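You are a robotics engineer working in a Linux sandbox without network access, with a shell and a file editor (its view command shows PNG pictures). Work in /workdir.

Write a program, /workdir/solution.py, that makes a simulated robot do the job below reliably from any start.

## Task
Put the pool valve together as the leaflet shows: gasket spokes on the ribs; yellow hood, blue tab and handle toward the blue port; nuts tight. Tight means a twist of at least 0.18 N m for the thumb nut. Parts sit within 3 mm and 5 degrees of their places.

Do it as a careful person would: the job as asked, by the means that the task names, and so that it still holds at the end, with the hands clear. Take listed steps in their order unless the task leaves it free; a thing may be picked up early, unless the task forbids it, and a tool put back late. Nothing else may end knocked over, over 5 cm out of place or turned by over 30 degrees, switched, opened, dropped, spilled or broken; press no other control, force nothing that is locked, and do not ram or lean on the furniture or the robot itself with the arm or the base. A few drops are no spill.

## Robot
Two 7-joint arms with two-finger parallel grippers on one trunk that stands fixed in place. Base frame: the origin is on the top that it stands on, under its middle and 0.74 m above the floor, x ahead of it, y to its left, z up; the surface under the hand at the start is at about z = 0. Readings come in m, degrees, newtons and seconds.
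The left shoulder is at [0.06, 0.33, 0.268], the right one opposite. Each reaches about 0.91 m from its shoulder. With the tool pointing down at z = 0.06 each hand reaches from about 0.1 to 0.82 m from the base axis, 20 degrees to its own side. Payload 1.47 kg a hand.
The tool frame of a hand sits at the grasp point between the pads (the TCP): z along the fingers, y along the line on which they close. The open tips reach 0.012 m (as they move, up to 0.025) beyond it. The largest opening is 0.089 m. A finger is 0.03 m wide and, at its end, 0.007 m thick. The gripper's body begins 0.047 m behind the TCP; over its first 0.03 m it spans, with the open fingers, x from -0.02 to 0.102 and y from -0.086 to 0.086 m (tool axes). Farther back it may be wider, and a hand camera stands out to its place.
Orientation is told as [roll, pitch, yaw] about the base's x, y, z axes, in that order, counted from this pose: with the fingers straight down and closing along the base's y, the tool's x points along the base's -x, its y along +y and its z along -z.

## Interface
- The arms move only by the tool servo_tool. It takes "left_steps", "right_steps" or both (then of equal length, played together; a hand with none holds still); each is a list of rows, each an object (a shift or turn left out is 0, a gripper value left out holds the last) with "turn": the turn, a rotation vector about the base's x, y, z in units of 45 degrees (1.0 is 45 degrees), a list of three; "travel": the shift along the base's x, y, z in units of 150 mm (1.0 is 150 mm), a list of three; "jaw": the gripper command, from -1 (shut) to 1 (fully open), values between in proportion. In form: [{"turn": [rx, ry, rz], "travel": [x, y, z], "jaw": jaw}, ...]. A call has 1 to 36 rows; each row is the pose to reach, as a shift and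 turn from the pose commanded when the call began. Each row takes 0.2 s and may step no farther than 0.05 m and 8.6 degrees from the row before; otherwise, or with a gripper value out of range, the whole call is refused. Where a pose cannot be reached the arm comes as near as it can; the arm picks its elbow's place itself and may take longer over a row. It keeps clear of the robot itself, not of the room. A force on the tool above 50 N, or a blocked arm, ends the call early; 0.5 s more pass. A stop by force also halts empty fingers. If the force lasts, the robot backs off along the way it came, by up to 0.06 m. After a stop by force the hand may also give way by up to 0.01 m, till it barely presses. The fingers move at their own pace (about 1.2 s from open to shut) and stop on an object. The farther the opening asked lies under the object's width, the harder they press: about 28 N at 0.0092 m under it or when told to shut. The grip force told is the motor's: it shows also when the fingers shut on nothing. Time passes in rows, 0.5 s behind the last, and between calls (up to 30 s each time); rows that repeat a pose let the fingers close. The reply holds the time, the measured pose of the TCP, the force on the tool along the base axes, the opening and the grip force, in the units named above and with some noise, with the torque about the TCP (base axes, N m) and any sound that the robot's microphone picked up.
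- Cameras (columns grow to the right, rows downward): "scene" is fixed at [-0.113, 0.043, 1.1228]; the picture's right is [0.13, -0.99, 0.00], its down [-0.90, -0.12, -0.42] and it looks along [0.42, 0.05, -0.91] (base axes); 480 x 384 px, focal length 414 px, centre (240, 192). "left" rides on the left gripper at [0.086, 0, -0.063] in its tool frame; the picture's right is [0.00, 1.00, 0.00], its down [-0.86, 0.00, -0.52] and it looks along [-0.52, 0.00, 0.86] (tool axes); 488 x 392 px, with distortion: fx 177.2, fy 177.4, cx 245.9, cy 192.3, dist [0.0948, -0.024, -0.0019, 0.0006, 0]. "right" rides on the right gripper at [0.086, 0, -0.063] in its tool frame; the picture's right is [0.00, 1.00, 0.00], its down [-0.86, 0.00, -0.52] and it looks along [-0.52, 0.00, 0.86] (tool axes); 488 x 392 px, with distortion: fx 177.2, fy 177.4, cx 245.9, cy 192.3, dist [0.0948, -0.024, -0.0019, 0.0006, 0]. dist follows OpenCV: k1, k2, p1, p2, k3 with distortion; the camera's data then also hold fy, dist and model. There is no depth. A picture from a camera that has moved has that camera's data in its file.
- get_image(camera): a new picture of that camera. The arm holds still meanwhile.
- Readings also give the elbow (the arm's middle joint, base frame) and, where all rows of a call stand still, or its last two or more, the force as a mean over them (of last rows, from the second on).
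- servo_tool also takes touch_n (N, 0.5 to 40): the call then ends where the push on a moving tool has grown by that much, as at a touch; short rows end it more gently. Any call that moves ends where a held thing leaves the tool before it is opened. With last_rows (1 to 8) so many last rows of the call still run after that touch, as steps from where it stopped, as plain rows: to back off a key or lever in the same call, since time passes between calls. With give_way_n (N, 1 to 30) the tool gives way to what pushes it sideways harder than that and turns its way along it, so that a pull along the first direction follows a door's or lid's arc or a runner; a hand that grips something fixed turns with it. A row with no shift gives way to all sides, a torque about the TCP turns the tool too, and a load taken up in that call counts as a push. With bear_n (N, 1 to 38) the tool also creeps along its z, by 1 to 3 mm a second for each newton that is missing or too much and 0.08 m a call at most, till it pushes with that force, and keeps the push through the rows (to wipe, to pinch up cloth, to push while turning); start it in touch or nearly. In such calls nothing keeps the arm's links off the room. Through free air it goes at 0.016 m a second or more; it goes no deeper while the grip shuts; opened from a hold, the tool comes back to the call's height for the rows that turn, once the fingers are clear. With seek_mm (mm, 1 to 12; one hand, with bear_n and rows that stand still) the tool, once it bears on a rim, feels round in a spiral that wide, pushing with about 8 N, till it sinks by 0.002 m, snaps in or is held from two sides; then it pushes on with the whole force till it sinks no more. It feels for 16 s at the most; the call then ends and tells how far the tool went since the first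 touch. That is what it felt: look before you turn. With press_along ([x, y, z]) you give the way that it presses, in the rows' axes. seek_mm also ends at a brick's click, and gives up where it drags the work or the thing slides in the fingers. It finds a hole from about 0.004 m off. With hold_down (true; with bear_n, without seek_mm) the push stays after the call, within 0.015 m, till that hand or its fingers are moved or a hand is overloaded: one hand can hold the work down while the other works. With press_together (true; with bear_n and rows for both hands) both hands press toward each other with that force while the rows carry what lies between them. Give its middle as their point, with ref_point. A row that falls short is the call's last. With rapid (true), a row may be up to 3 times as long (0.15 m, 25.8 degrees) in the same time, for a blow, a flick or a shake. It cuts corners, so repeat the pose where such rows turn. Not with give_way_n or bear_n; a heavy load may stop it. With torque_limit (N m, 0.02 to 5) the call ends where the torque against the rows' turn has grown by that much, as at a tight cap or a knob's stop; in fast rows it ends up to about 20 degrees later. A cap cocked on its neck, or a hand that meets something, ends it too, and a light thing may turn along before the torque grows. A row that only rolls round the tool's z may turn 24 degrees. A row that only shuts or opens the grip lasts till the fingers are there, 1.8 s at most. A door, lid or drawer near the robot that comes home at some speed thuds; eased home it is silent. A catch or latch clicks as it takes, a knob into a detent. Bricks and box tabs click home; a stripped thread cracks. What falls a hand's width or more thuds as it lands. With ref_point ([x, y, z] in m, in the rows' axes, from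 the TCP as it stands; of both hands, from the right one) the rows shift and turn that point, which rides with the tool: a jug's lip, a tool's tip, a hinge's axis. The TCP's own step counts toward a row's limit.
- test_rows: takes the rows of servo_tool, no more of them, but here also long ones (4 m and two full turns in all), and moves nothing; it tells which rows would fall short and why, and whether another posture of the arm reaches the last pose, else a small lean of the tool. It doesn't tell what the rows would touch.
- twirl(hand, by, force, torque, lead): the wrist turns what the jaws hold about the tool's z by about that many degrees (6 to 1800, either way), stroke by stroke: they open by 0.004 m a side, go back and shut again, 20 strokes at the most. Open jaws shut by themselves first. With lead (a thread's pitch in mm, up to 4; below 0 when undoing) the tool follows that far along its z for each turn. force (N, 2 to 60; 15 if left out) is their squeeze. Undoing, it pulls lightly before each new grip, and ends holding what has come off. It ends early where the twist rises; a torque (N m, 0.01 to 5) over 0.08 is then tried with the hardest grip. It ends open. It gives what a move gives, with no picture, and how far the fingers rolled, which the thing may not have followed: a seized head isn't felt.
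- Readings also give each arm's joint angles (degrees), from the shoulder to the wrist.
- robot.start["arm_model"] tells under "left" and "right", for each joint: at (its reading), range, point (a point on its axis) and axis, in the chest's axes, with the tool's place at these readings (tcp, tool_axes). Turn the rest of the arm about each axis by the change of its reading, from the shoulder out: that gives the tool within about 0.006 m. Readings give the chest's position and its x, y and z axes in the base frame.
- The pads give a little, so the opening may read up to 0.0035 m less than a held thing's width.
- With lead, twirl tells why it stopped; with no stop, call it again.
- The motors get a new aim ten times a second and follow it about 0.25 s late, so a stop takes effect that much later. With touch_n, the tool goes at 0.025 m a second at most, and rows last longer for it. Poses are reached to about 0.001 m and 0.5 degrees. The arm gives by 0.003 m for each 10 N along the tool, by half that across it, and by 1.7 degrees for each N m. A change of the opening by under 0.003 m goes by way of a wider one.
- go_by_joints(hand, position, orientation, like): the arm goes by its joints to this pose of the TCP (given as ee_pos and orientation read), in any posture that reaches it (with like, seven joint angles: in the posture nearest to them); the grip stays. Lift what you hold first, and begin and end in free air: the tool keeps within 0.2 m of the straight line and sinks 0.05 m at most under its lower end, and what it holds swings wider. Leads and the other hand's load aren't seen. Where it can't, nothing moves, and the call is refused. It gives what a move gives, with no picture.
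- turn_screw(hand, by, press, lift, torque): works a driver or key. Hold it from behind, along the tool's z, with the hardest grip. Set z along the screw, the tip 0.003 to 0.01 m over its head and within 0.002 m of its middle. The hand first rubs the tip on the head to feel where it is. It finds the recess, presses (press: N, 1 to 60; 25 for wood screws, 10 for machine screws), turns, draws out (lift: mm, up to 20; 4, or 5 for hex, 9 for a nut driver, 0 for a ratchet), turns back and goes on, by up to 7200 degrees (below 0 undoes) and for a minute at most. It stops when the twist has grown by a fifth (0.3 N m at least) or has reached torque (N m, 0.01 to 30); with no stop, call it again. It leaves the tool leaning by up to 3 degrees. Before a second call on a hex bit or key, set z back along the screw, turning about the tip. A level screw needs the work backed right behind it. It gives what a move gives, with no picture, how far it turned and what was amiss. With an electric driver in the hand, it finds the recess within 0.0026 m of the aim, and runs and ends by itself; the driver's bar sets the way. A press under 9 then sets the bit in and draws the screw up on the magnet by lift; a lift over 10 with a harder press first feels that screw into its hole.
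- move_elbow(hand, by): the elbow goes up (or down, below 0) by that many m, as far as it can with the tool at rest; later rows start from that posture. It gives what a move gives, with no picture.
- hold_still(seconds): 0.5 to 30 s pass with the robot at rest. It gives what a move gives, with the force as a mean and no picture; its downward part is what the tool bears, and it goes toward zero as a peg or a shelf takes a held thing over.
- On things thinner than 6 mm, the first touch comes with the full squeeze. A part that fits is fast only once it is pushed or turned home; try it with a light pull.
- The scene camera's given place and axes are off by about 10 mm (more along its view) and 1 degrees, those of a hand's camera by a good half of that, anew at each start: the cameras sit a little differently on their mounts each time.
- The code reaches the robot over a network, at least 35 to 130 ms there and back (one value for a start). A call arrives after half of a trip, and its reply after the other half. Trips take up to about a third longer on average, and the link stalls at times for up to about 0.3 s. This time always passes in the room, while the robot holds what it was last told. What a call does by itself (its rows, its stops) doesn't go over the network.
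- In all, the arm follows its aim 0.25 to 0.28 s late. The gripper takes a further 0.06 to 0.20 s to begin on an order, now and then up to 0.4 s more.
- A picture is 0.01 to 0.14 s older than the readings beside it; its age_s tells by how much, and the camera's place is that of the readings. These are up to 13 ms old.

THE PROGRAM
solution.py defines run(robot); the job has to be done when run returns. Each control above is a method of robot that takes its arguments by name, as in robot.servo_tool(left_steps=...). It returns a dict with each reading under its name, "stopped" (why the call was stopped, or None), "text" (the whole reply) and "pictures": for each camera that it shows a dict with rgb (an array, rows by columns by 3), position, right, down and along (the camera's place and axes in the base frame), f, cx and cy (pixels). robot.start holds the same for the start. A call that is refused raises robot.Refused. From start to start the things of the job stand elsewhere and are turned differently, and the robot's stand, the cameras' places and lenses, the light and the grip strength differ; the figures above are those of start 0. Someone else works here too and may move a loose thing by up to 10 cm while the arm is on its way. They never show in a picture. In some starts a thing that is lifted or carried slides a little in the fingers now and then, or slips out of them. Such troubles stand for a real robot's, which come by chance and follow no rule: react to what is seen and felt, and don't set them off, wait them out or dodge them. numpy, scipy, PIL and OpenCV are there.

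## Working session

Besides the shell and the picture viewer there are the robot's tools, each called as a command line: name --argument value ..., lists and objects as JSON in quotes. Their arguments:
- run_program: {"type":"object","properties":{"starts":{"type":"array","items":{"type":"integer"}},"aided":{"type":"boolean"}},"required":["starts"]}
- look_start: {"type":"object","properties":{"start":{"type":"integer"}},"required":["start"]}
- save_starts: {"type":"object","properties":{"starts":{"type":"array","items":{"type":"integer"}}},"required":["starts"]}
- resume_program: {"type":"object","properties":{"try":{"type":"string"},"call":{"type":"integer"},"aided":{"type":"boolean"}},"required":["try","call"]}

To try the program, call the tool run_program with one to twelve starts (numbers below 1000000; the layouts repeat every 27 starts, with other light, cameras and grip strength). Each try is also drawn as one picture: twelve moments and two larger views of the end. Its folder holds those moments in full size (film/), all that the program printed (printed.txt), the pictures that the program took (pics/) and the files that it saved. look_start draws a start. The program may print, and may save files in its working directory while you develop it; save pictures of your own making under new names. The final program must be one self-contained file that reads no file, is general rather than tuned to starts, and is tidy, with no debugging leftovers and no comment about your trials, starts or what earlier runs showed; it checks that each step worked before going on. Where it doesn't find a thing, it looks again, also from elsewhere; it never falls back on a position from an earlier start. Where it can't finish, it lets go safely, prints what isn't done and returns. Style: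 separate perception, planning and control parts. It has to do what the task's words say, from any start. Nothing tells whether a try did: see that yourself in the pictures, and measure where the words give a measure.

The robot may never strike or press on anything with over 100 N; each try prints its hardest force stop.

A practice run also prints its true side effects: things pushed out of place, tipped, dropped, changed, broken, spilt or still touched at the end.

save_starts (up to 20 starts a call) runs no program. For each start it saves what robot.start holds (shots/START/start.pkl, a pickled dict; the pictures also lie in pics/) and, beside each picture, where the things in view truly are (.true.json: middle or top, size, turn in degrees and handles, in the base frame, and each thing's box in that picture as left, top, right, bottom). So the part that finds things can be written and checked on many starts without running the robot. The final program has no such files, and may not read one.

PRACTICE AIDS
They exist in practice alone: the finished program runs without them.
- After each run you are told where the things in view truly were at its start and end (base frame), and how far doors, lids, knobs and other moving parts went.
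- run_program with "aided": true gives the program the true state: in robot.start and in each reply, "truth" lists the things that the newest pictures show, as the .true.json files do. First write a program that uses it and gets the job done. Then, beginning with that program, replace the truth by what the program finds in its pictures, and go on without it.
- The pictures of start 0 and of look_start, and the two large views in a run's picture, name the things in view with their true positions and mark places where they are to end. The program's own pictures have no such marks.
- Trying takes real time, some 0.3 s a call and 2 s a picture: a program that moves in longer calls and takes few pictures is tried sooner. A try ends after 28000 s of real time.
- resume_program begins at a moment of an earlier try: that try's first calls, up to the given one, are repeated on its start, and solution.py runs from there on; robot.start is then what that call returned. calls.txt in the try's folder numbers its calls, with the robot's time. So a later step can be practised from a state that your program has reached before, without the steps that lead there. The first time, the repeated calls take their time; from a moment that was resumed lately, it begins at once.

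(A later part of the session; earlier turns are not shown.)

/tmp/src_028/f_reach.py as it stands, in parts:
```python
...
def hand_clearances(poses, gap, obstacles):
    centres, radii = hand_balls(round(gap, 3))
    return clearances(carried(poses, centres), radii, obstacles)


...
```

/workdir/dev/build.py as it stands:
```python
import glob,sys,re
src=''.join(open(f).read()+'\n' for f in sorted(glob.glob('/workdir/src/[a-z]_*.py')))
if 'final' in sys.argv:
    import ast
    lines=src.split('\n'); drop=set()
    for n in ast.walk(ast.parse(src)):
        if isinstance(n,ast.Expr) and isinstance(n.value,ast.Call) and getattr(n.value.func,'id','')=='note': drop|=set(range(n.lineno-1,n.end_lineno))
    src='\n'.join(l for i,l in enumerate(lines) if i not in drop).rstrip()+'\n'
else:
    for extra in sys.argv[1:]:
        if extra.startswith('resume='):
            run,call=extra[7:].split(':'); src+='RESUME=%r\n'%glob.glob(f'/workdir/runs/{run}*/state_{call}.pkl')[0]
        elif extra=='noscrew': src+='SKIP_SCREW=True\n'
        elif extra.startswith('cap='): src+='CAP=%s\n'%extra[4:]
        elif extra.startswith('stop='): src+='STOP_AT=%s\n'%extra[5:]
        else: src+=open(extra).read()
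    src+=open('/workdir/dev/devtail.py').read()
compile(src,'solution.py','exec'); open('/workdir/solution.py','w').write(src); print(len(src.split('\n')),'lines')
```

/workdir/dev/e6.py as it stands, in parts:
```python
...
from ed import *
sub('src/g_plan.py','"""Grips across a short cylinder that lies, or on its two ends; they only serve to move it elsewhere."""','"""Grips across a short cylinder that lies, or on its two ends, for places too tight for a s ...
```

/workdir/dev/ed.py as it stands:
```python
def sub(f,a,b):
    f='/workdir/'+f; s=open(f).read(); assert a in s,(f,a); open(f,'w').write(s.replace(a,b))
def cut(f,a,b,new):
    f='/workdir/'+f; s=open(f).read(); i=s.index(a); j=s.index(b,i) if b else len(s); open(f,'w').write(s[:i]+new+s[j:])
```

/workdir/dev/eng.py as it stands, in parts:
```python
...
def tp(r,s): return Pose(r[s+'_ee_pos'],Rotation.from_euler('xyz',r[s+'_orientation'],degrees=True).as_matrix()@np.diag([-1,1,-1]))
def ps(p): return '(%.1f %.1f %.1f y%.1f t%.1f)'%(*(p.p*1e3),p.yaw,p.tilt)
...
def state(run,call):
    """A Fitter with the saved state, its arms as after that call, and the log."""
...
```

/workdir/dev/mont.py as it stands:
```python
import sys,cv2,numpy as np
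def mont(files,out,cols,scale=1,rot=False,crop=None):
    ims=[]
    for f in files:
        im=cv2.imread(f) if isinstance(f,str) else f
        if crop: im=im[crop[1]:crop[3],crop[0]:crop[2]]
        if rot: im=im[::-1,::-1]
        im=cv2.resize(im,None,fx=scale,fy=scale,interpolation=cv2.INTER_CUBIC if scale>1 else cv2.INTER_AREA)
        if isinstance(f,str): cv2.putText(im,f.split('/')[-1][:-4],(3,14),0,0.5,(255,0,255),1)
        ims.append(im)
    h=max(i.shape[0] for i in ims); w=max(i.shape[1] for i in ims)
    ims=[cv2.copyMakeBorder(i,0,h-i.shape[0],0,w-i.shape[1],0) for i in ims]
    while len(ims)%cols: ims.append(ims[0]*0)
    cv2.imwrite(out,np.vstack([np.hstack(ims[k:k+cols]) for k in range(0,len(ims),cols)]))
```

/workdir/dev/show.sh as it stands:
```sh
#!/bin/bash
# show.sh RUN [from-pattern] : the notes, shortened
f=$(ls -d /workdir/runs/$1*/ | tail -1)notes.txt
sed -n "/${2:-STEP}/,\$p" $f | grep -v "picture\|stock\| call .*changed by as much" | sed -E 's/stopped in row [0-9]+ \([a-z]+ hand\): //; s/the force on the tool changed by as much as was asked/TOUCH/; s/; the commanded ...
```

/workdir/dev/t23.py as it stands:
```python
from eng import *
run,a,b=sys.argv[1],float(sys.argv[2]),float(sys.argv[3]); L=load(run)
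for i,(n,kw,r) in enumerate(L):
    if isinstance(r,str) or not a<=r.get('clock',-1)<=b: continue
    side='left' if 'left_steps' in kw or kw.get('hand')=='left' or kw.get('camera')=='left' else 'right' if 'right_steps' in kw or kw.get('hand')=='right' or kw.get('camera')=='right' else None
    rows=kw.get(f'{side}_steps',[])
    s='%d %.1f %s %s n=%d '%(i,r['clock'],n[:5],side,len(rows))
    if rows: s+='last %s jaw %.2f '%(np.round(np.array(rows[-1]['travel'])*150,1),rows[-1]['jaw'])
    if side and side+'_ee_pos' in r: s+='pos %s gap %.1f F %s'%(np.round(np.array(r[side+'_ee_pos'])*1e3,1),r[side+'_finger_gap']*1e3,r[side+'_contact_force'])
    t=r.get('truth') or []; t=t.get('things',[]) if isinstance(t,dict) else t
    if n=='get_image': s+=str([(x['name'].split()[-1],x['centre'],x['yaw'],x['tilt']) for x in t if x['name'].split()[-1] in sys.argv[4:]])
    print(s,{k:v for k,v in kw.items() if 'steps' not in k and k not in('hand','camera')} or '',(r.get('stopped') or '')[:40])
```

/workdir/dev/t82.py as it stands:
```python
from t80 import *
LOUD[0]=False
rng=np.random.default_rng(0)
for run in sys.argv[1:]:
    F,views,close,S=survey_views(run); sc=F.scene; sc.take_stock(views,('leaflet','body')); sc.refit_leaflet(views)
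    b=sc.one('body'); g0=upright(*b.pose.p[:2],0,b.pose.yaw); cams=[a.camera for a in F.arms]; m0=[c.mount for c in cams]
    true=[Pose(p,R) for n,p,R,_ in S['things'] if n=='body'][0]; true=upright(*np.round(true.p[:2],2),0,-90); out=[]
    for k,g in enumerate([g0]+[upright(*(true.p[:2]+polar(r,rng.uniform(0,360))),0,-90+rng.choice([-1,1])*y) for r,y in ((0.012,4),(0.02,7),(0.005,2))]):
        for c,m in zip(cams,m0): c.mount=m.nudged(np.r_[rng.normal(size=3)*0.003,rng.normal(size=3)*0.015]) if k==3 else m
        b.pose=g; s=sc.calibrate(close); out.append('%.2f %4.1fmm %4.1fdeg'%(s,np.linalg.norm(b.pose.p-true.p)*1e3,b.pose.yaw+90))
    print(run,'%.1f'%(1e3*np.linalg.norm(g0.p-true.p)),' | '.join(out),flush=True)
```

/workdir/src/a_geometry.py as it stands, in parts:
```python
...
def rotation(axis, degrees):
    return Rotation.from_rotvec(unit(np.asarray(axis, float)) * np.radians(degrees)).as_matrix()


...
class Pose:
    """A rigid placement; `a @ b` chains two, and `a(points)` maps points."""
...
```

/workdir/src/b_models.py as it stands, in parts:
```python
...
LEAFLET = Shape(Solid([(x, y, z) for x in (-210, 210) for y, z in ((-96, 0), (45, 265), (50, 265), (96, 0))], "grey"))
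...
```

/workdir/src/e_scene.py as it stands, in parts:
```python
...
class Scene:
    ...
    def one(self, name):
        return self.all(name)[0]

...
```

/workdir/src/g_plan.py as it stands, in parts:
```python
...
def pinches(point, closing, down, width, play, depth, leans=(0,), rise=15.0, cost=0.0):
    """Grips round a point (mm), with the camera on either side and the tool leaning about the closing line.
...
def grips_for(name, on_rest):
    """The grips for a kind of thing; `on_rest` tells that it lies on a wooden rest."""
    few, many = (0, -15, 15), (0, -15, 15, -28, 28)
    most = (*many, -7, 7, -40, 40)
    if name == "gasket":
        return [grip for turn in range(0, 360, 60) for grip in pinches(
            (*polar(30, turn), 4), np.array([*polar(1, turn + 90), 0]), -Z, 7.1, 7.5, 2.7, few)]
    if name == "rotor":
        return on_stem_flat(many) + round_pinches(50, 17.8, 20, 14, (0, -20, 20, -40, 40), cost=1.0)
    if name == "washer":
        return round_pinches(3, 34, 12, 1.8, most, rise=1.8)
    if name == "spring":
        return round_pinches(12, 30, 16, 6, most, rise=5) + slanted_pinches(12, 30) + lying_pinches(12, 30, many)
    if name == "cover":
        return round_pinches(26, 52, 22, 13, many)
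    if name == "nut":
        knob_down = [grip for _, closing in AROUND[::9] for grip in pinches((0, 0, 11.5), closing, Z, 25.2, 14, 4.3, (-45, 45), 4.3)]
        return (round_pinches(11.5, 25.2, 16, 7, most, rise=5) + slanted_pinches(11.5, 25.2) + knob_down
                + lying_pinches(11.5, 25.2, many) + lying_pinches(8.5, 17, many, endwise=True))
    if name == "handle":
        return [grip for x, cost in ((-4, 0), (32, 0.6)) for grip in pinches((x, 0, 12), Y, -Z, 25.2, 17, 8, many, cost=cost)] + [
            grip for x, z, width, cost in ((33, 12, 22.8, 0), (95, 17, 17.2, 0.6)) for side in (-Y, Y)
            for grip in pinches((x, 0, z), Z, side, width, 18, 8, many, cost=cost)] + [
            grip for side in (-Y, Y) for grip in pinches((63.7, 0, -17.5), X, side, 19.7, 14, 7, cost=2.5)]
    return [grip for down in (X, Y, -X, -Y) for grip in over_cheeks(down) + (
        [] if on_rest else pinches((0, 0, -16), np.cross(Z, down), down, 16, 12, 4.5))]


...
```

```bash
cd /workdir; W=200 dev/show.sh 029_start85 "STEP 9" "settled\|before\|loose\|stroke" | sed '/STEP 10/,$d' | uniq | head -50; cd dev;  python3 t23.py 029_start85 665 730 leaflet handle | cut -c1-220
```

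```text
 646.3 STEP 9 handle after call 366 
 649.3 travel left (394.9 389.2 560.0 y10.0 t175.0) [0.0015 0.1414] [6. -14. -12. 74. -4. 114. 4.] [-10. -14. -0. 75. -0. 114. -0.] 
 653.8 travel right (290.1 250.1 194.9 y90.5 t180.0) [0.0024 0.3597] [40. 39. 43. 77. -26. 74. -7.] [68. 32. 0. 78. -0. 70. -22.] 
 661.9 FAULT turned -65 (291.1 250.1 155.4 y25.5 t179.9) 0.0079 [-0.01 0.02 0.02] 
 667.9 travel right (290.1 250.1 194.9 y90.5 t180.0) [0.0018 0.3489] [40. 39. 42. 77. -26. 73. -8.] [68. 32. 0. 78. -0. 70. -22.] 
 674.5 squared (290.9 250.5 155.8 y90.3 t179.6) 0.0177 [-0.34 0.09 0.19] [-0.02 0.02 -0.01] 
 678.6 squared (290.6 250.2 155.0 y120.4 t179.9) 0.0162 [0.18 0.24 -0.01] [0. -0.02 -0.05] 
 683.4 squared (289.7 250.2 155.5 y60.7 t179.9) 0.008 [0.09 -0.54 0.83] [0.01 -0.07 0.03] 
 685.0 turned back (290.5 250.2 155.3 y90.3 t179.9) 0.008 [0.2 -1.4 3.7] [0.01 -0.02 -0.14] 
 687.5 choose handle (489.4 174.8 12.9 y109.2 t88.2) to_other_hand 5.052 left (473.8 269.7 31.5 y109.2 t178.1) | err [-1.5 2.2 0.3] true y108 t90
 694.2 travel right (394.8 -388.9 560.0 y-10.0 t175.0) [0.0019 0.4323] [-19. -14. 6. 75. 2. 114. -2.] [-10. -14. 0. 75. 0. 114. -0.] 
 700.2 travel left (471.7 268.1 111.5 y-170.8 t178.1) [0.0021 0.1637] [23. -0. -14. 139. -2. 40. -160.] [9. -1. 0. 139. -2. 40. -160.] 
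 709.9 travel left (471.9 268.3 101.5 y109.2 t178.1) [0.0024 0.1979] [9. 1. -0. 140. -2. 38. 120.] [9. 1. -0. 140. -2. 38. 120.] 
 710.9 track handle 0.9785 (491.2 172.4 11.7 y109.0 t88.8) 2 | err [0.5 -0.1 -1.2] true y108 t90
 717.4 at grip [0.524 0.673 -0.4783] 
 718.8 clasp handle 0.0172 0.0172 [-0.29 -0.21 0.13] 
 726.0 travel left (466.2 79.3 153.5 y-24.7 t134.8) [0.0021 0.3178] [15. 14. -2. 119. 49. 68. -40.] [12. 14. 1. 119. 48. 68. -39.] 
 727.1 regard handle (379.2 118.1 127.4 y-24.5 t44.2) 0.1693 | err [4.4 4.3 -7. ] true y-20 t46
 727.1 final handle (379.2 118.1 127.4 y-24.5 t44.2) | err [4.4 4.3 -7. ] true y-20 t46
 733.4 travel right (346.4 57.1 198.3 y155.5 t135.8) [0.0025 0.402 ] [108. -17. -50. 154. 33. -9. -137.] [105. -16. -48. 154. 29. -8. -133.] 
 735.6 regard handle (379.8 118.7 128.1 y-24.9 t43.0) 0.1908 | err [4.9 4.6 -6.7] true y-20 t46
 735.6 final handle (379.8 118.7 128.1 y-24.9 t43.0) | err [4.9 4.6 -6.7] true y-20 t46
 741.4 at grip [-1.04 0.25 -0.21] 
 743.0 clasp handle 0.026 0.0252 [-0.15 -0.19 0.01] 
 749.2 travel left (394.9 389.2 560.0 y10.0 t175.0) [0.0015 0.2378] [2. -14. -9. 74. -3. 114. 2.] [-10. -14. -0. 75. -0. 114. -0.] 
 755.5 travel right (290.1 255.2 211.4 y90.5 t179.9) [0.0016 0.1063] [69. 33. -1. 74. 0. 73. -22.] [69. 33. -0. 74. -0. 73. -22.] 
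 756.6 regard handle (291.6 250.4 181.8 y-89.2 t0.6) 0.1881 | err [0.2 -2.8 -9.6] true y-90 t8
 756.6 final handle (291.6 250.4 181.8 y-89.2 t0.6) | err [0.2 -2.8 -9.6] true y-90 t8
 756.6 SETBACK the handle is not held as planned 
 763.0 travel right (561.8 -90.1 90.9 y29.6 t157.4) [0.0018 0.1145] [36. 46. -15. 74. 8. 85. -9.] [26. 44. -0. 74. -1. 84. -3.] 
 764.0 regard handle (548.5 -98.4 66.2 y-149.8 t21.7) 0.1942 | err [-4. -2.8 -3.2] true y-150 t12
 764.0 final handle (552.2 -96.3 66.6 y-150.0 t17.5) | err [-1. -1. -6.2] true y-150 t12
 770.1 choose handle (548.6 -97.5 9.6 y-149.9 t21.8) to_seat 1.009 right (561.1 -90.3 35.0 y30.1 t158.2) | err [-3.9 -1.8 -59.9] true y-150 t12
 773.0 travel right (586.9 -75.6 109.3 y-50.6 t158.2) [0.0015 0.2368] [42. 53. -28. 60. 19. 93. 67.] [26. 50. -0. 61. -1. 91. 76.] 
 777.5 travel right (583.7 -77.5 100.0 y30.1 t158.2) [0.0017 0.1325] [35. 50. -15. 63. 9. 90. -9.] [26. 49. -0. 63. -1. 89. -4.] 
 778.6 track handle 0.9752 (549.3 -97.2 7.4 y-150.1 t21.3) 2 | err [-0.3 -0.3 -1.4] true y-151 t22
 785.9 at grip [-0.11 -0.97 1.22] 
 787.3 clasp handle 0.0254 0.0252 [0.05 -0.11 0.06] 
 793.1 travel right (290.1 253.1 211.9 y90.3 t179.8) [0.0025 0.3802] [69. 33. -0. 74. 0. 73. -22.] [69. 32. -0. 75. -0. 72. -22.] 
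 794.1 regard handle (290.6 251.3 180.2 y-89.3 t1.5) 0.4176 | err [0.2 -1.9 0.1] true y-90 t4
 794.1 final handle (290.7 252.4 180.5 y-89.0 t4.3) | err [0.5 -0.5 -1.8] true y-90 t4
 798.1 insert [-0.57 -0.44 29.38] [-0.0261 0.2801 -0.0395] [0.3 -0.4 -1.1] 
 800.4 insert [-0.62 0.4 22.29] [-0.1261 0.1804 -0.0318] [-1. -0.6 0.1] TOUCH 
 801.5 regard handle (289.8 249.8 149.5 y-89.6 t0.1) 0.6392 | err [0.2 -0.5 -1.3] true y-90 t0
 801.5 final handle (289.8 249.8 149.5 y-89.6 t0.1) | err [0.2 -0.5 -1.3] true y-90 t0
 801.5 insert [-0.32 -0.24 22.55] [-0.002 0.1408 -0.0676] [-0.38 0.18 0.1 ] 
 806.9 insert [-0.72 0.06 -1.15] [-0.002 0.1408 -0.0676] [-0.9 0.1 2.2] 
 812.0 INSPECT handle 1.033 (289.5 252.1 127.6 y-89.6 t0.9) [2.19 0.88] 1 | err [0.9 1.8 0. ] true y-90 t0
377 665.2 hold_ None n=0  {'seconds': 0.5} 
379 667.9 servo right n=10 last [-0.9  0.6  0.2] jaw -0.29 pos [291.  250.9 196.2] gap 32.1 F [0.2, 1.1, 1.0]  
380 670.1 servo right n=2 last [ -0.9  -0.8 -41.3] jaw -0.29 pos [288.  249.6 152.7] gap 32.1 F [-0.2, 0.4, -0.3] {'touch_n': 4} 
381 670.9 servo right n=1 last [2.1 0.5 2.2] jaw -0.29 pos [290.4 250.5 154.9] gap 32.1 F [1.2, -0.8, 0.8]  
382 671.6 servo right n=1 last [-0.3 -0.4 -0. ] jaw -0.29 pos [290.5 250.5 154.9] gap 32.1 F [0.5, -0.2, -0.1]  
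383 672.4 servo right n=1 last [-0.4 -0.4 -0. ] jaw -0.29 pos [289.4 249.1 155. ] gap 32.1 F [1.3, -0.6, -0.8]  
384 673.1 servo right n=1 last [ 0.7  1.  -0.1] jaw -0.29 pos [291.4 250.4 154.6] gap 32.1 F [0.0, 0.4, 0.2]  
385 674.5 servo right n=1 last [0. 0. 0.] jaw -1.00 pos [290.9 250.5 155.8] gap 17.7 F [-0.2, 0.7, 0.2]  
386 675.7 servo right n=1 last [0. 0. 0.] jaw -0.29 pos [291.2 250.3 155.6] gap 31.7 F [-0.3, 0.1, 0.4]  
387 677.2 servo right n=5 last [-1.1 -0.2 -0.7] jaw -0.29 pos [290.5 250.2 155. ] gap 31.7 F [-0.1, 0.0, 0.1]  
388 678.6 servo right n=1 last [0. 0. 0.] jaw -1.00 pos [290.6 250.2 155. ] gap 16.2 F [0.0, 0.2, 0.3]  
389 679.7 servo right n=1 last [0. 0. 0.] jaw -0.29 pos [290.6 250.2 155. ] gap 31.3 F [-0.4, -0.5, -0.3]  
390 682.1 servo right n=9 last [-0.5 -0.1 -0.1] jaw -0.29 pos [289.8 250.7 155.2] gap 31.3 F [-0.1, 0.1, -1.1]  
391 683.4 servo right n=1 last [0. 0. 0.] jaw -1.00 pos [289.7 250.2 155.5] gap 8.0 F [0.3, -2.0, 1.2]  
392 685.0 servo right n=5 last [ 0.4 -0.1 -0.6] jaw -1.00 pos [290.5 250.2 155.3] gap 8.0 F [0.2, -1.4, 3.7] {'torque_limit': 0.8} 
393 686.1 servo right n=1 last [0. 0. 0.] jaw -0.29 pos [290.  251.  154.2] gap 31.8 F [-0.1, 0.7, -0.1]  
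394 687.5 servo right n=4 last [ 0.   0.  40.8] jaw -0.29 pos [290.1 250.  195.6] gap 31.8 F [0.3, -0.3, 0.6]  
395 694.2 servo right n=19 last [ 104.7 -638.9  364.4] jaw -0.29 pos [ 393.4 -388.1  559. ] gap 31.8 F [-0.2, -0.3, 0.4]  
396 699.3 servo left n=22 last [  91.8 -112.6 -420.4] jaw 1.00 pos [486.1 275.  138.9] gap 88.4 F [0.4, 0.5, -0.3]  
397 700.2 servo left n=2 last [-14.6  -7.4 -29. ] jaw 1.00 pos [472.1 267.5 109.5] gap 88.4 F [0.1, -0.7, 0.8]  
398 701.3 hold_ None n=0  {'seconds': 0.5} 
400 706.3 servo left n=22 last [-0.3  0.4 32. ] jaw 1.00 pos [471.  269.6 141.4] gap 88.4 F [0.3, 0.3, 0.3]  
401 709.9 servo left n=15 last [  0.    0.3 -40. ] jaw 1.00 pos [470.5 269.8 100.3] gap 88.4 F [0.0, 0.6, 0.4]  
402 710.9 hold_ None n=0  {'seconds': 0.5} 
404 713.8 servo left n=8 last [  4.7  -2.7 -11. ] jaw -0.21 pos [475.3 267.   90.2] gap 35.5 F [-0.8, 0.2, 0.6]  
405 716.3 servo left n=2 last [  0.6   0.5 -48.8] jaw -0.21 pos [475.4 267.4  41.8] gap 35.5 F [0.6, -0.2, -1.3] {'touch_n': 4} 
406 717.4 servo left n=1 last [  0.7   0.2 -12.4] jaw -0.21 pos [476.6 268.3  28.9] gap 35.5 F [-0.6, 0.4, 0.7] {'touch_n': 4} 
407 718.8 servo left n=1 last [0. 0. 0.] jaw -1.00 pos [476.5 268.1  28.8] gap 17.2 F [0.3, -0.1, 0.4]  
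408 720.3 servo left n=5 last [ 0.   0.  58.5] jaw -1.00 pos [477.5 268.7  88.7] gap 17.2 F [0.3, 0.0, 0.5]  
409 726.0 servo left n=22 last [ -11.3 -189.4   64.8] jaw -1.00 pos [466.   77.5 152.5] gap 17.2 F [0.5, 0.3, -0.4]  
410 727.1 hold_ None n=0  {'seconds': 0.5} 
```

```bash
cd /workdir; cat src/f_reach.py
```

```text
# ======================================================================================
# Planning: where the arms can go, and by which way
# ======================================================================================


def stack(poses):
    return np.array([pose.p for pose in poses]), np.array([pose.R for pose in poses])


def facing(place, yaw, pitch=0.0):
    """A tool pose with the camera looking toward `yaw`; a positive pitch makes it look more steeply down."""
    return Pose(place, rotation(Z, yaw) @ rotation(Y, pitch) @ DOWN)


def aimed_at(target, distance, yaw, pitch=0.0):
    """The tool pose that has a target in the middle of the picture."""
    tool = facing((0, 0, 0), yaw, pitch)
    return tool.shifted(target - (tool @ CAMERA)(distance * Z))


def drawn_back(tool, by):
    return tool.shifted(-by * tool.R[:, 2])


def raised(pose, height):
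    """The pose, taken straight up to a height if it is lower."""
    return pose.shifted(Z * max(0.0, height - pose.p[2]))


class Linkage:
    """The joints of one arm."""

    def __init__(self, model, chest):
        self.zero, self.range = np.array(model["at"]), np.array(model["range"])
        self.points, self.axes = chest(model["point"]), unit(np.array(model["axis"]) @ chest.R.T)
        self.tool, self.shoulder = chest @ Pose(model["tcp"], np.array(model["tool_axes"]).T), self.points[0]

    def forward(self, joints):
        """For rows of joint angles the tool's places and axes, and each joint's place and axis."""
        turns = np.radians(joints - self.zero)[..., None] * self.axes
        turns = Rotation.from_rotvec(turns.reshape(-1, 3)).as_matrix().reshape(-1, 7, 3, 3)
        R, p, points, axes = np.tile(np.eye(3), (len(turns), 1, 1)), 0, [], []
        for i in range(7):
            points.append(R @ self.points[i] + p)
            axes.append(R @ self.axes[i])
            R = R @ turns[:, i]
            p = points[-1] - R @ self.points[i]
        return R @ self.tool.p + p, R @ self.tool.R, np.stack(points, 1), np.stack(axes, 1)

    def solve(self, poses):
        """Joint angles with the elbow up for tool poses, and how many degrees they leave to a limit."""
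        p, R = stack(poses)
        out = p - 0.2 * R[:, :, 2] - self.shoulder
        heading = np.degrees(np.arctan2(out[:, 1], out[:, 0]))
        joints = np.tile([0.0, 0, 0, 110, 0, 70, 0], (len(p), 1))
        joints[:, 0] = heading * np.sign(self.axes[0, 2])
        _, near, _, axes = self.forward(joints)
        joints[:, 6] = np.einsum("ni,ni->n", Rotation.from_matrix(R @ near.transpose(0, 2, 1)).as_rotvec(True), axes[:, 6])
        for _ in range(40):
            at, near, points, axes = self.forward(joints)
            error = np.c_[p - at, 0.2 * Rotation.from_matrix(R @ near.transpose(0, 2, 1)).as_rotvec()]
            jacobian = np.concatenate([np.cross(axes, at[:, None] - points), 0.2 * axes], 2)
            upright_elbow = -0.3 * np.radians(joints) * (0, 0, 1, 0, 0.2, 0, 0)
            rest = error - np.einsum("nji,nj->ni", jacobian, upright_elbow)
            gram = jacobian.transpose(0, 2, 1) @ jacobian + 1e-5 * np.eye(6)
            step = np.degrees(upright_elbow + (jacobian @ np.linalg.solve(gram, rest[..., None]))[..., 0])
            joints = joints + step * 20 / np.maximum(np.abs(step).max(1, keepdims=True), 20)
            joints[:, 6] = wrap(joints[:, 6])
            joints[:, :6] = np.clip(joints[:, :6], *self.range[:6].T)
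            if np.abs(step).max() < 0.1:
                break
        room = np.minimum(joints - self.range[:, 0], self.range[:, 1] - joints).min(1)
        return joints, np.where(np.linalg.norm(error, axis=1) < MM, room, -1)

    def winding(self, joints, tool):
        """How unlike the usual posture for a tool pose these joints are; above 1 the elbow or the wrist has wound up."""
        usual = self.solve([tool])[0][0]
        elbows = self.forward(np.array([joints, usual]))[2][:, 3]
        return max(np.linalg.norm(elbows[0] - elbows[1]) / 0.1, np.abs(joints - usual)[4:].max() / 45)

    def balls(self, joints):
        """Centres and radii of balls that cover the wrist, the forearm and the elbow."""
        points = self.forward(joints)[2]
        elbow, wrist, flange = points[:, 3], points[:, 5], points[:, 6]
        centres = [flange, (flange + wrist) / 2] + [wrist + share * (elbow - wrist) for share in (0, 0.25, 0.5, 0.75, 1)]
        return np.stack(centres, 1), np.array([45, 62, 55, 55, 55, 60, 70]) * MM

    def clearances(self, joints, obstacles):
        """Per posture the arm's least distance to the table and to the obstacles other than its own base."""
        centres, radii = self.balls(joints)
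        foreign = [(shape, pose) for shape, pose in obstacles if np.linalg.norm((pose.p - self.shoulder)[:2]) > 0.01]
        return np.minimum(clearances(centres, radii, foreign), (centres[..., 2] - radii).min(1) - RESTS_TOP)


@lru_cache(maxsize=None)
def hand_balls(gap):
    """Centres in the tool frame and radii of balls that cover the gripper and its camera."""
    inner, tip, balls = gap / 2 / MM, tip_reach(gap) / MM, []
    for s in (-1, 1):
        balls += [(x, s * (inner + y), tip - z, 0) for x in (-15, -7.5, 0, 7.5, 15) for y in (0, 7.5) for z in (0, 8, 20, 34)]
        balls += [(x, s * (inner + 12.5), tip - z, 0) for x in (-9, 0, 9) for z in (9, 24)]
        balls += [(x, s * (inner + 11), tip - 46, 8) for x in (-8, 8)]
        balls += [(0, s * (inner + 19), tip - 53, 10), (0, s * (inner + 26), tip - 61, 10), (0, s * (inner / 2 + 30), -65, 14)]
    balls += [(0, y, -69, 22) for y in (-30, -15, 0, 15, 30)] + [(0, 0, z, 48) for z in (-110, -145, -180)]
    balls += [(86, 0, -65, 21), (65, 0, -92, 14), (-35, 0, -100, 26)]
    balls = np.array(balls) * MM
    return balls[:, :3], balls[:, 3]


class Cloud:
    """An obstacle made of balls."""

    def __init__(self, centres, radii):
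        self.centres, self.radii = centres, radii
        self.corners = np.vstack([centres - radii[:, None], centres + radii[:, None]])

    def distance(self, points):
        return (np.linalg.norm(points[:, None] - self.centres, axis=2) - self.radii).min(1)


def arm_cloud(linkage, joints, tool, gap):
    """The room that a hand and its arm take up, with the berth that the robot keeps round their larger parts."""
    (hand, hand_radii), (arm, arm_radii) = hand_balls(round(gap, 3)), linkage.balls(joints[None])
    shoulder = linkage.shoulder + np.outer((-0.085, 0.085), linkage.forward(joints[None])[3][0, 1])
    radii = np.r_[hand_radii, arm_radii, 0.05, 0.05]
    return Cloud(np.vstack([tool(hand), arm[0], shoulder]), radii + 0.02 * (radii > 0.02)), Pose()


def clearances(centres, radii, obstacles, enough=0.04):
    """Per row of balls the least distance to the (shape, pose) obstacles, counted up to `enough`."""
    result = np.full(centres.shape[:2], enough)
    radii = np.broadcast_to(radii, result.shape)
    for shape, pose in obstacles:
        local = pose.inv(centres)
        box = np.maximum(local - shape.corners.max(0), shape.corners.min(0) - local).max(2)
        near = box - radii < enough
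        if near.any():
            distance = np.maximum(shape.distance(local[near]), box[near])
            result[near] = np.minimum(result[near], distance - radii[near])
    return result.min(1)


def carried(poses, points):
    """Tool-frame points at each of the tool poses."""
    p, R = stack(poses)
    return points @ R.transpose(0, 2, 1) + p[:, None]


def hand_clearances(poses, gap, obstacles):
    centres, radii = hand_balls(round(gap, 3))
    return clearances(carried(poses, centres), radii, obstacles)


def hand_heights(poses, gap):
    centres, radii = hand_balls(round(gap, 3))
    return (carried(poses, centres)[..., 2] - radii).min(1)


def strains(linkage, poses, obstacles):
    """Per tool pose a cost that grows toward the arm's limits, and is infinite where the arm cannot be."""
    joints, room = linkage.solve(poses)
    free = linkage.clearances(joints, obstacles)
    cost = ramp(room, 45, 5) + ramp(room, 8, 1) + ramp(free, 0.04, 0.01) + 1.5 * ramp(joints[:, 3], 70, 25)
    return np.where((room > 1) & (free > 0.01), cost + 0.001 * np.abs(joints[:, 6]), np.inf)


def swing(linkage, start, goal, gap, load, obstacles):
    """A way between two tool poses: up, round by the joints as low as is safe, and down.

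    `load` holds tool-frame points of what is carried. Gives the poses on the way, or None if there is no safe one.
    """
    centres, radii = hand_balls(round(gap, 3))
    centres, radii = np.vstack([centres, load]), np.r_[radii, np.zeros(len(load))]
    shares, best, least_at_ends = np.linspace(0, 1, 25), (-np.inf, None), None
    for height in np.arange(min(start.p[2], goal.p[2]), max(start.p[2], goal.p[2], 0.42) + 0.01, 0.02):
        ends = [raised(start, height), raised(goal, height)]
        joints, room = linkage.solve(ends)
        between = joints[0] + shares[:, None] * (joints[1] - joints[0])
        p, R = linkage.forward(between)[:2]
        p[:, 2] = ends[0].p[2] + shares * (ends[1].p[2] - ends[0].p[2])
        way = [ends[0]] + [Pose(*pose) for pose in zip(p[1:-1], R[1:-1])] + [ends[1]]
        points = carried(way, centres)
        free = np.minimum.reduce([clearances(points, radii, obstacles), linkage.clearances(between, obstacles),
                                  (points[..., 2] - radii).min(1) - RESTS_TOP])
        least_at_ends = np.minimum(free[[0, -1]], 0.004) - 0.004 if least_at_ends is None else least_at_ends
        if (free[[0, -1]] < least_at_ends).any():
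            break
        from_ends = np.linalg.norm(points - points[[0, -1], None], axis=3).max(2)
        wanted = np.minimum(0.032, (free[[0, -1], None] - 0.002 + 0.1 * from_ends).min(0))
        spare = (free - wanted).min()
        if spare > best[0] and room[1] >= 0 and free[-1] > 0 and (free > np.minimum(wanted, 0.006) - 0.002).all():
            best = spare, way + [goal]
            if spare >= 0:
                break
    return best[1]


def way_between(linkage, start, goal, *conditions):
    """One swing from pose to pose, else two by way of the open middle, else None."""
    way = swing(linkage, start, goal, *conditions)
    for place in ((0.34, goal.p[1], 0.26), (0.34, 0.0, 0.3), (0.34, start.p[1], 0.3)):
        if way is None:
            first = swing(linkage, start, Pose(place, goal.R), *conditions)
            second = first and swing(linkage, first[-1], goal, *conditions)
            way = second and first + second
    return way
```

```bash
cd /workdir/dev; cat > t85.py <<'EOF'
"""clearance of commanded rows to the leaflet: RUN STATE first last"""
from eng import *
F,L=state(sys.argv[1],int(sys.argv[2])); lf=F.scene.one('leaflet'); print(ps(lf.pose))
for n in range(int(sys.argv[3]),int(sys.argv[4])+1):
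    nm,kw,r=L[n]
    if nm=='get_image': print(n,[(t['centre'],t['yaw']) for t in r['truth'] if t['name']=='leaflet'])
    if nm!='servo_tool': continue
    side='left' if 'left_steps' in kw else 'right'; k=n-1
    while L[k][0] in('get_image','test_rows'): k-=1
    o=tp(L[k][2],side); P=[Pose(o.p+0.15*np.array(row['travel']),Rotation.from_rotvec(np.array(row['turn'])*45,degrees=True).as_matrix()@o.R) for row in kw[side+'_steps']]
    c=hand_clearances(P,r[side+'_finger_gap'],[(LEAFLET,lf.pose)])
    print(n,side,'%.1f'%r['clock'],(c*1e3).round().astype(int), ps(P[c.argmin()]), r[side+'_elbow'],[l for l in r['text'].split('\n') if 'sound' in l or 'short' in l])
    if len(sys.argv)>5: [print('   ',ps(p)) for p in P]
EOF
OPENBLAS_NUM_THREADS=1 python3 t85.py 029_start85 366 394 412; OPENBLAS_NUM_THREADS=1 python3 t85.py 029_start85 366 409 409 v; grep -n "STEP\|SETBACK\|choose handle" ../runs/026_start58/notes.txt | tail -8 | cut -c1-180
```

```text
(604.5 255.3 0.3 y-84.3 t0.1)
394 right 687.5 [40 40 40 40] (290.0 251.0 161.0 y90.3 t179.9) [0.2017, -0.1668, 0.4747] []
395 right 694.2 [40 40 40 40 40 40 40 40 40 40 40 40 40 40 40 40 40 40 40] (308.5 238.7 204.8 y87.8 t179.7) [0.0419, -0.3202, 0.5641] []
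396 left 699.3 [40 40 40 40 40 40 40 40 40 40 40 40 40 40 40 40 40 40 40 40 40 40] (402.6 386.7 551.1 y6.1 t175.2) [0.1073, 0.327, 0.5636] []
397 left 700.2 [40 40] (476.6 270.0 119.5 y-167.2 t178.2) [0.1122, 0.323, 0.5606] []
399 [([0.606, 0.254, 0.133], -84.0)]
400 left 706.3 [40 40 40 40 40 40 40 40 40 40 40 40 40 40 40 40 40 40 40 40 36 34] (471.9 268.0 141.5 y-1.7 t178.1) [0.0904, 0.3257, 0.5615] []
401 left 709.9 [34 35 37 40 40 40 40 40 40 40 40 40 40 37 26] (471.0 269.9 101.4 y109.2 t178.3) [0.1134, 0.3199, 0.5597] []
403 [([0.606, 0.254, 0.133], -84.0)]
404 left 713.8 [40 40 39 38 37 36 34 34] (475.0 267.1 89.4 y109.0 t178.8) [0.128, 0.3193, 0.5583] []
405 left 716.3 [22 10] (475.9 267.5 41.4 y109.0 t178.8) [0.162, 0.308, 0.5473] []
406 left 717.4 [4] (476.1 267.6 29.4 y109.0 t178.8) [0.1713, 0.3086, 0.5445] []
407 left 718.8 [11] (476.6 268.3 28.9 y109.4 t178.5) [0.1716, 0.3079, 0.5415] []
408 left 720.3 [14 21 28 35 38] (476.5 268.1 36.1 y109.4 t178.5) [0.1278, 0.3184, 0.5571] []
409 left 726.0 [40 40 40 40 40 40 40 40 40 40 40 40 40 40 40 40 40 40 40 40 40 38] (466.2 79.3 153.5 y-24.7 t134.8) [0.1774, 0.3006, 0.5407] []
411 [([0.627, 0.26, 0.133], -80.0)]
412 right 733.4 [40 40 40 40 40 40 40 40 40 40 40 40 40 40 40 40 40 40 40 40 40 40 40] (403.0 -378.9 553.3 y-5.8 t174.4) [0.1131, -0.3666, 0.5562] []
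(604.5 255.3 0.3 y-84.3 t0.1)
409 left 726.0 [40 40 40 40 40 40 40 40 40 40 40 40 40 40 40 40 40 40 40 40 40 38] (466.2 79.3 153.5 y-24.7 t134.8) [0.1774, 0.3006, 0.5407] []
    (477.5 268.7 111.8 y109.4 t178.6)
    (477.5 268.7 157.9 y109.4 t178.6)
    (476.9 265.7 188.7 y106.9 t179.0)
    (475.3 256.4 188.7 y99.4 t177.5)
    (473.7 246.8 188.7 y92.0 t175.1)
    (472.2 236.9 188.7 y84.6 t172.6)
    (470.8 226.9 188.7 y77.2 t170.0)
    (469.4 216.6 188.7 y69.7 t167.5)
    (468.2 206.1 188.7 y62.1 t164.9)
    (467.1 195.5 188.7 y54.3 t162.4)
    (466.2 184.8 188.7 y46.3 t159.8)
    (465.4 174.0 188.7 y38.1 t157.2)
    (464.7 163.1 188.7 y29.8 t154.7)
    (464.2 152.2 188.7 y21.5 t152.1)
    (463.9 141.2 188.7 y13.3 t149.5)
    (463.8 130.2 188.7 y5.4 t147.0)
    (463.9 119.3 188.7 y-2.0 t144.4)
    (464.2 108.5 188.7 y-8.9 t141.8)
    (464.8 97.7 188.7 y-15.2 t139.3)
    (465.5 87.1 188.7 y-20.9 t136.7)
    (466.2 79.3 176.6 y-24.7 t134.8)
    (466.2 79.3 153.5 y-24.7 t134.8)
499:1011.8 SETBACK the right arm did not get to its pose 
501:1012.7 SETBACK the right arm did not get to its pose 
503:1013.6 SETBACK the right arm did not get to its pose 
505:1014.5 SETBACK the right arm did not get to its pose 
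507:1015.3 SETBACK the right arm did not get to its pose 
509:1016.2 SETBACK the right arm did not get to its pose 
511:1017.1 SETBACK the right arm did not get to its pose 
513:1018.0 SETBACK the right arm did not get to its pose 
```

```bash
cd /workdir; cat > /tmp/e3.py <<'EOF'
import sys; sys.path.append('/workdir/dev')
from ed import *
sub('src/g_plan.py','''            grip for x, z, width, cost in ((33, 12, 22.8, 0), (95, 17, 17.2, 0.6)) for side in (-Y, Y)
            for grip in pinches((x, 0, z), Z, side, width, 18, 8, many, cost=cost)] + [''','''            grip for x, z, slope, width, cost in ((33, 12, 0, 22.8, 0), (95, 16.7, 10.5, 17, 0.6)) for side in (-Y, Y)
            for grip in pinches((x, 0, z), rotation(Y, -slope) @ Z, side, width, 18, 8, many, cost=cost)] + [''')
EOF
python3 /tmp/e3.py; cd dev; export OPENBLAS_NUM_THREADS=1; cat /tmp/b.txt; pkill -f t82.py; (timeout 560 python3 t77.py pin 0 1 028 029 2>/tmp/pin_ok.txt > /tmp/a.txt &); timeout 560 python3 t9.py | cut -c1-220; cat /tmp/a.txt
```

```text
028_start62 1.8 0.46  0.0mm -0.3deg | 0.46  0.0mm -0.3deg | 0.46  0.0mm -0.3deg | 0.46  0.0mm -0.2deg
028_start63 1.4 0.56  0.1mm -0.2deg | 0.56  0.1mm -0.2deg | 0.56  0.1mm -0.2deg | 0.56  0.1mm -0.1deg
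028_start66 5.7 0.44  0.0mm -0.4deg | 0.44  0.0mm -0.4deg | 0.44  0.0mm -0.4deg | 0.44  0.0mm -0.5deg
028_start67 0.9 0.53  0.1mm -0.2deg | 0.53  0.1mm -0.2deg | 0.53  0.1mm -0.2deg | 0.53  0.1mm -0.1deg
028_start68 0.8 0.48  0.2mm -0.2deg | 0.48  0.2mm -0.2deg | 0.48  0.2mm -0.2deg | 0.48  0.2mm -0.2deg
028_start70 2.1 0.51  0.1mm -0.3deg | 0.51  0.1mm -0.2deg | 0.51  0.1mm -0.2deg | 0.51  0.1mm -0.2deg
028_start72 0.1 0.46  0.1mm -0.4deg | 0.46  0.1mm -0.4deg | 0.46  0.1mm -0.4deg | 0.46  0.1mm -0.4deg
028_start76 3.2 0.56  0.1mm -0.1deg | 0.56  0.1mm -0.1deg | 0.56  0.1mm -0.1deg | 0.56  0.1mm -0.2deg
0 gas:r0/1.0 rot:l9/0.4 was:r7/0.7 spr:l0/0.4 cov:l0/0.3 nut:r0/0.0 nut:l7/0.6 nut:r0/0.0 nut:r0/0.0 han:lH0/3.4(3s) pin:r18/1.4
1 gas:l0/1.0 rot:r8/0.4 was:l0/0.7(2s) spr:l0/0.0 cov:l0/0.0 nut:l15/0.4 nut:r0/0.0 nut:r0/0.0 nut:r0/0.3 han:rH0/4.1(3s) pin:r18/1.5
2 gas:r0/1.0 rot:l16/0.1 was:l0/0.8(3s) spr:r0/0.2 cov:l0/0.1 nut:r7/0.2 nut:r0/0.0 nut:r15/0.4 nut:r7/0.4 han:r0/0.2 pin:r18/1.5
3 gas:l0/1.0 rot:r16/0.4 was:l0/0.7 spr:l0/0.0 cov:l0/0.0 nut:r7/0.2 nut:r0/0.3 nut:r0/0.0 nut:r0/0.6 han:l0/0.2 pin:r18/1.9
4 gas:l0/1.8 rot:l2/0.8 was:l0/1.6(3s) spr:l28/0.9 cov:r0/0.0 nut:l0/0.5 nut:l7/1.1(4s) nut:l28/0.7 nut:l0/0.9(2s) han:lH0/3.2(3s) pin:l18/2.7
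5 gas:l0/1.9 rot:l18/0.9 was:l7/1.5(3s) spr:l0/1.0(3s) cov:r0/0.4 nut:l28/0.7 nut:r28/1.1 nut:r0/0.0 nut:r15/0.4 han:rH0/4.2 pin:r18/2.9
6 gas:r0/1.0 rot:l16/0.3 was:l0/1.0(3s) spr:l0/0.4 cov:l0/0.4 nut:r0/0.0 nut:l7/0.6(2s) nut:l0/0.2 nut:r15/0.4 han:rH0/3.5 pin:r18/1.4
7 gas:l0/1.0 rot:l16/0.0 was:r15/1.0 spr:l0/0.0 cov:l15/0.4 nut:r0/0.2 nut:r0/0.3 nut:r7/0.2 nut:r0/0.6 han:rH0/3.6(3s) pin:r18/1.9
8 gas:r0/1.0 rot:l16/0.3 was:r7/0.7 spr:r0/0.0 cov:l0/0.3 nut:l7/0.2 nut:r0/0.0 nut:l15/0.4 nut:r0/0.0 han:lH0/3.2(3s) pin:r18/1.4
9 gas:l0/1.4 rot:l18/0.5 was:r0/0.7 spr:r0/0.0 cov:l0/0.6 nut:l15/0.4 nut:r0/0.0 nut:r0/0.0 nut:r7/0.2 han:r0/0.2 pin:r18/1.4
10 gas:l0/1.0 rot:l17/0.0 was:l0/0.7 spr:r7/0.3 cov:l0/0.2 nut:r0/0.3 nut:r0/0.2 nut:r15/0.4 nut:r0/0.6 han:rH0/3.6 pin:r18/1.8
11 gas:l0/1.0 rot:l16/0.0 was:l0/0.7(2s) spr:l0/0.0 cov:r15/0.9 nut:r0/0.6(2s) nut:r28/1.0 nut:r0/0.5 nut:r7/1.1(4s) han:r7/1.3 pin:r18/2.7
12 gas:r0/1.0 rot:l16/0.4 was:r28/1.0 spr:r28/0.7 cov:l0/0.4 nut:l15/0.4 nut:r0/0.0 nut:l15/0.4 nut:r7/0.2 han:rH0/3.8 pin:r18/1.4
13 gas:l15/1.9 rot:l16/0.5 was:r0/0.7 spr:l0/0.6 cov:l0/0.6 nut:r0/0.0 nut:l7/0.8(3s) nut:l0/0.4 nut:r0/0.0 han:lH0/3.5(2s) pin:r18/2.1
14 gas:l0/1.4 rot:l16/0.5 was:r7/0.7 spr:l0/0.6 cov:r0/0.1 nut:r0/0.0 nut:l15/0.9 nut:l0/0.4 nut:r28/0.7 han:lH15/3.3(5s) pin:r18/2.1
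15 gas:l0/1.2 rot:l16/0.4 was:r7/0.7(3s) spr:l0/0.4 cov:l0/0.3 nut:l0/0.0 nut:r0/0.0 nut:r28/0.7 nut:r0/0.0 han:rH0/3.5(3s) pin:r18/1.4
16 gas:l0/1.2 rot:l16/0.3 was:r0/0.7 spr:l0/0.4 cov:l0/0.4 nut:r15/0.4 nut:l15/0.6 nut:r0/0.0 nut:r7/0.2 han:r0/0.2 pin:r18/1.4
17 gas:l0/1.4 rot:l16/0.6 was:l0/1.3(3s) spr:r0/0.0 cov:l0/0.6 nut:l0/0.2 nut:r15/0.4 nut:r0/0.2 nut:r28/0.7 han:lH0/3.6(2s) pin:r18/2.1
18 gas:l0/1.2+rider rot:l1/0.5 was:r0/0.7(3s) spr:r7/0.2 cov:l15/0.4 nut:r0/0.0 nut:l0/0.6 nut:l0/0.2 nut:r0/0.0 han:l0/0.4 pin:r18/1.4
19 gas:r0/1.0 rot:l1/0.7 was:r0/0.7(3s) spr:l7/0.6 cov:l0/0.7 nut:r0/0.0 nut:l0/0.9(2s) nut:l0/0.5 nut:r0/0.0 han:lH0/3.4(3s) pin:r18/1.5
20 gas:l0/1.4 rot:l16/0.6 was:l40/1.4 spr:l0/0.6 cov:r0/0.2 nut:l0/0.2 nut:l0/0.8(3s) nut:r0/0.2 nut:? han:rH0/3.7(3s) pin:r18/2.1
21 gas:r0/1.0 rot:l16/0.7 was:r7/0.7 spr:l0/0.7(2s) cov:r0/0.3 nut:r7/0.2 nut:l7/0.9 nut:r0/0.0 nut:l15/0.6 han:rH0/3.8(4s) pin:r18/1.5
22 gas:r0/1.0 rot:l21/0.4 was:r7/0.7 spr:l0/0.4 cov:l0/0.4 nut:l0/0.0 nut:l15/0.6 nut:r0/0.0 nut:l0/0.3 han:lH0/3.2 pin:r18/1.4
23 gas:l0/1.0 rot:l16/0.0 was:? spr:r0/0.0 cov:l0/0.1 nut:r0/0.0 nut:r0/0.0 nut:r0/0.0 nut:r0/0.3 han:lH15/3.4(5s) pin:r18/1.5
24 gas:r0/1.0 rot:l16/0.3 was:l0/1.0(3s) spr:l0/0.4 cov:l0/0.3 nut:l0/0.0 nut:l15/0.6 nut:r0/0.0 nut:r0/0.0 han:r0/0.2 pin:r18/1.4
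25 gas:l0/1.0 rot:l16/0.0 was:r7/0.7 spr:l0/0.0 cov:l0/0.0 nut:r28/0.7 nut:r15/0.4 nut:r0/0.0 nut:r0/0.3 han:r0/0.2 pin:r18/1.5
26 gas:r0/1.0 rot:l16/0.3 was:l0/1.0(3s) spr:l0/0.4 cov:l0/0.4 nut:r0/0.0 nut:l0/0.6 nut:r0/0.0 nut:l15/0.4 han:lH0/3.4(3s) pin:r18/1.4
028_start68 1084.0  0.55 (284.3 171.2 100.6 y62.0 t88.2) err 3.2 true y64 t90 0.5s was  0.479 (275.8 175.1 101.2 y-130.0 t101.6) 2 | err 
028_start68 1308.0  0.11 (602.2 429.0 16.9 y-100.9 t90.5) err 409.1 true y64 t90 0.3s was  0.1228 (608.8 429.8 18.2 y-101.2 t90.2) 2 | err [
028_start68 1334.3  0.55 (284.0 171.5 100.8 y62.4 t88.9) err 3.7 true y64 t90 0.5s was  0.4644 (274.2 177.5 100.2 y-121.7 t91.0) 2 | err 
028_start68 1500.1  0.11 (602.1 430.0 18.0 y-103.9 t90.3) err 409.8 true y64 t90 0.3s was  0.1302 (608.5 430.1 18.4 y-102.3 t90.3) 2 | err [
028_start68 1551.9  0.11 (362.3 293.4 74.4 y65.4 t93.7) err 147.8 true y64 t90 0.5s was  0.1076 (362.2 293.4 74.4 y65.4 t93.7) 2 | err [ 7
029_start86  770.7  0.63 (196.7 263.2 100.6 y-79.6 t89.0) err 29.3 true y-128 t90 0.6s was  0.6307 (205.0 262.2 101.0 y52.9 t89.0) 2 | err [-
029_start86  778.3  0.75 (206.0 261.3 101.7 y52.4 t89.7) err 6.0 true y-128 t90 0.6s was  0.6541 (204.3 262.4 101.5 y53.3 t88.1) 4 | err [-
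ok 49
```

```bash
cd /workdir; python3 dev/build.py cap=600
```

```text
2336 lines
```

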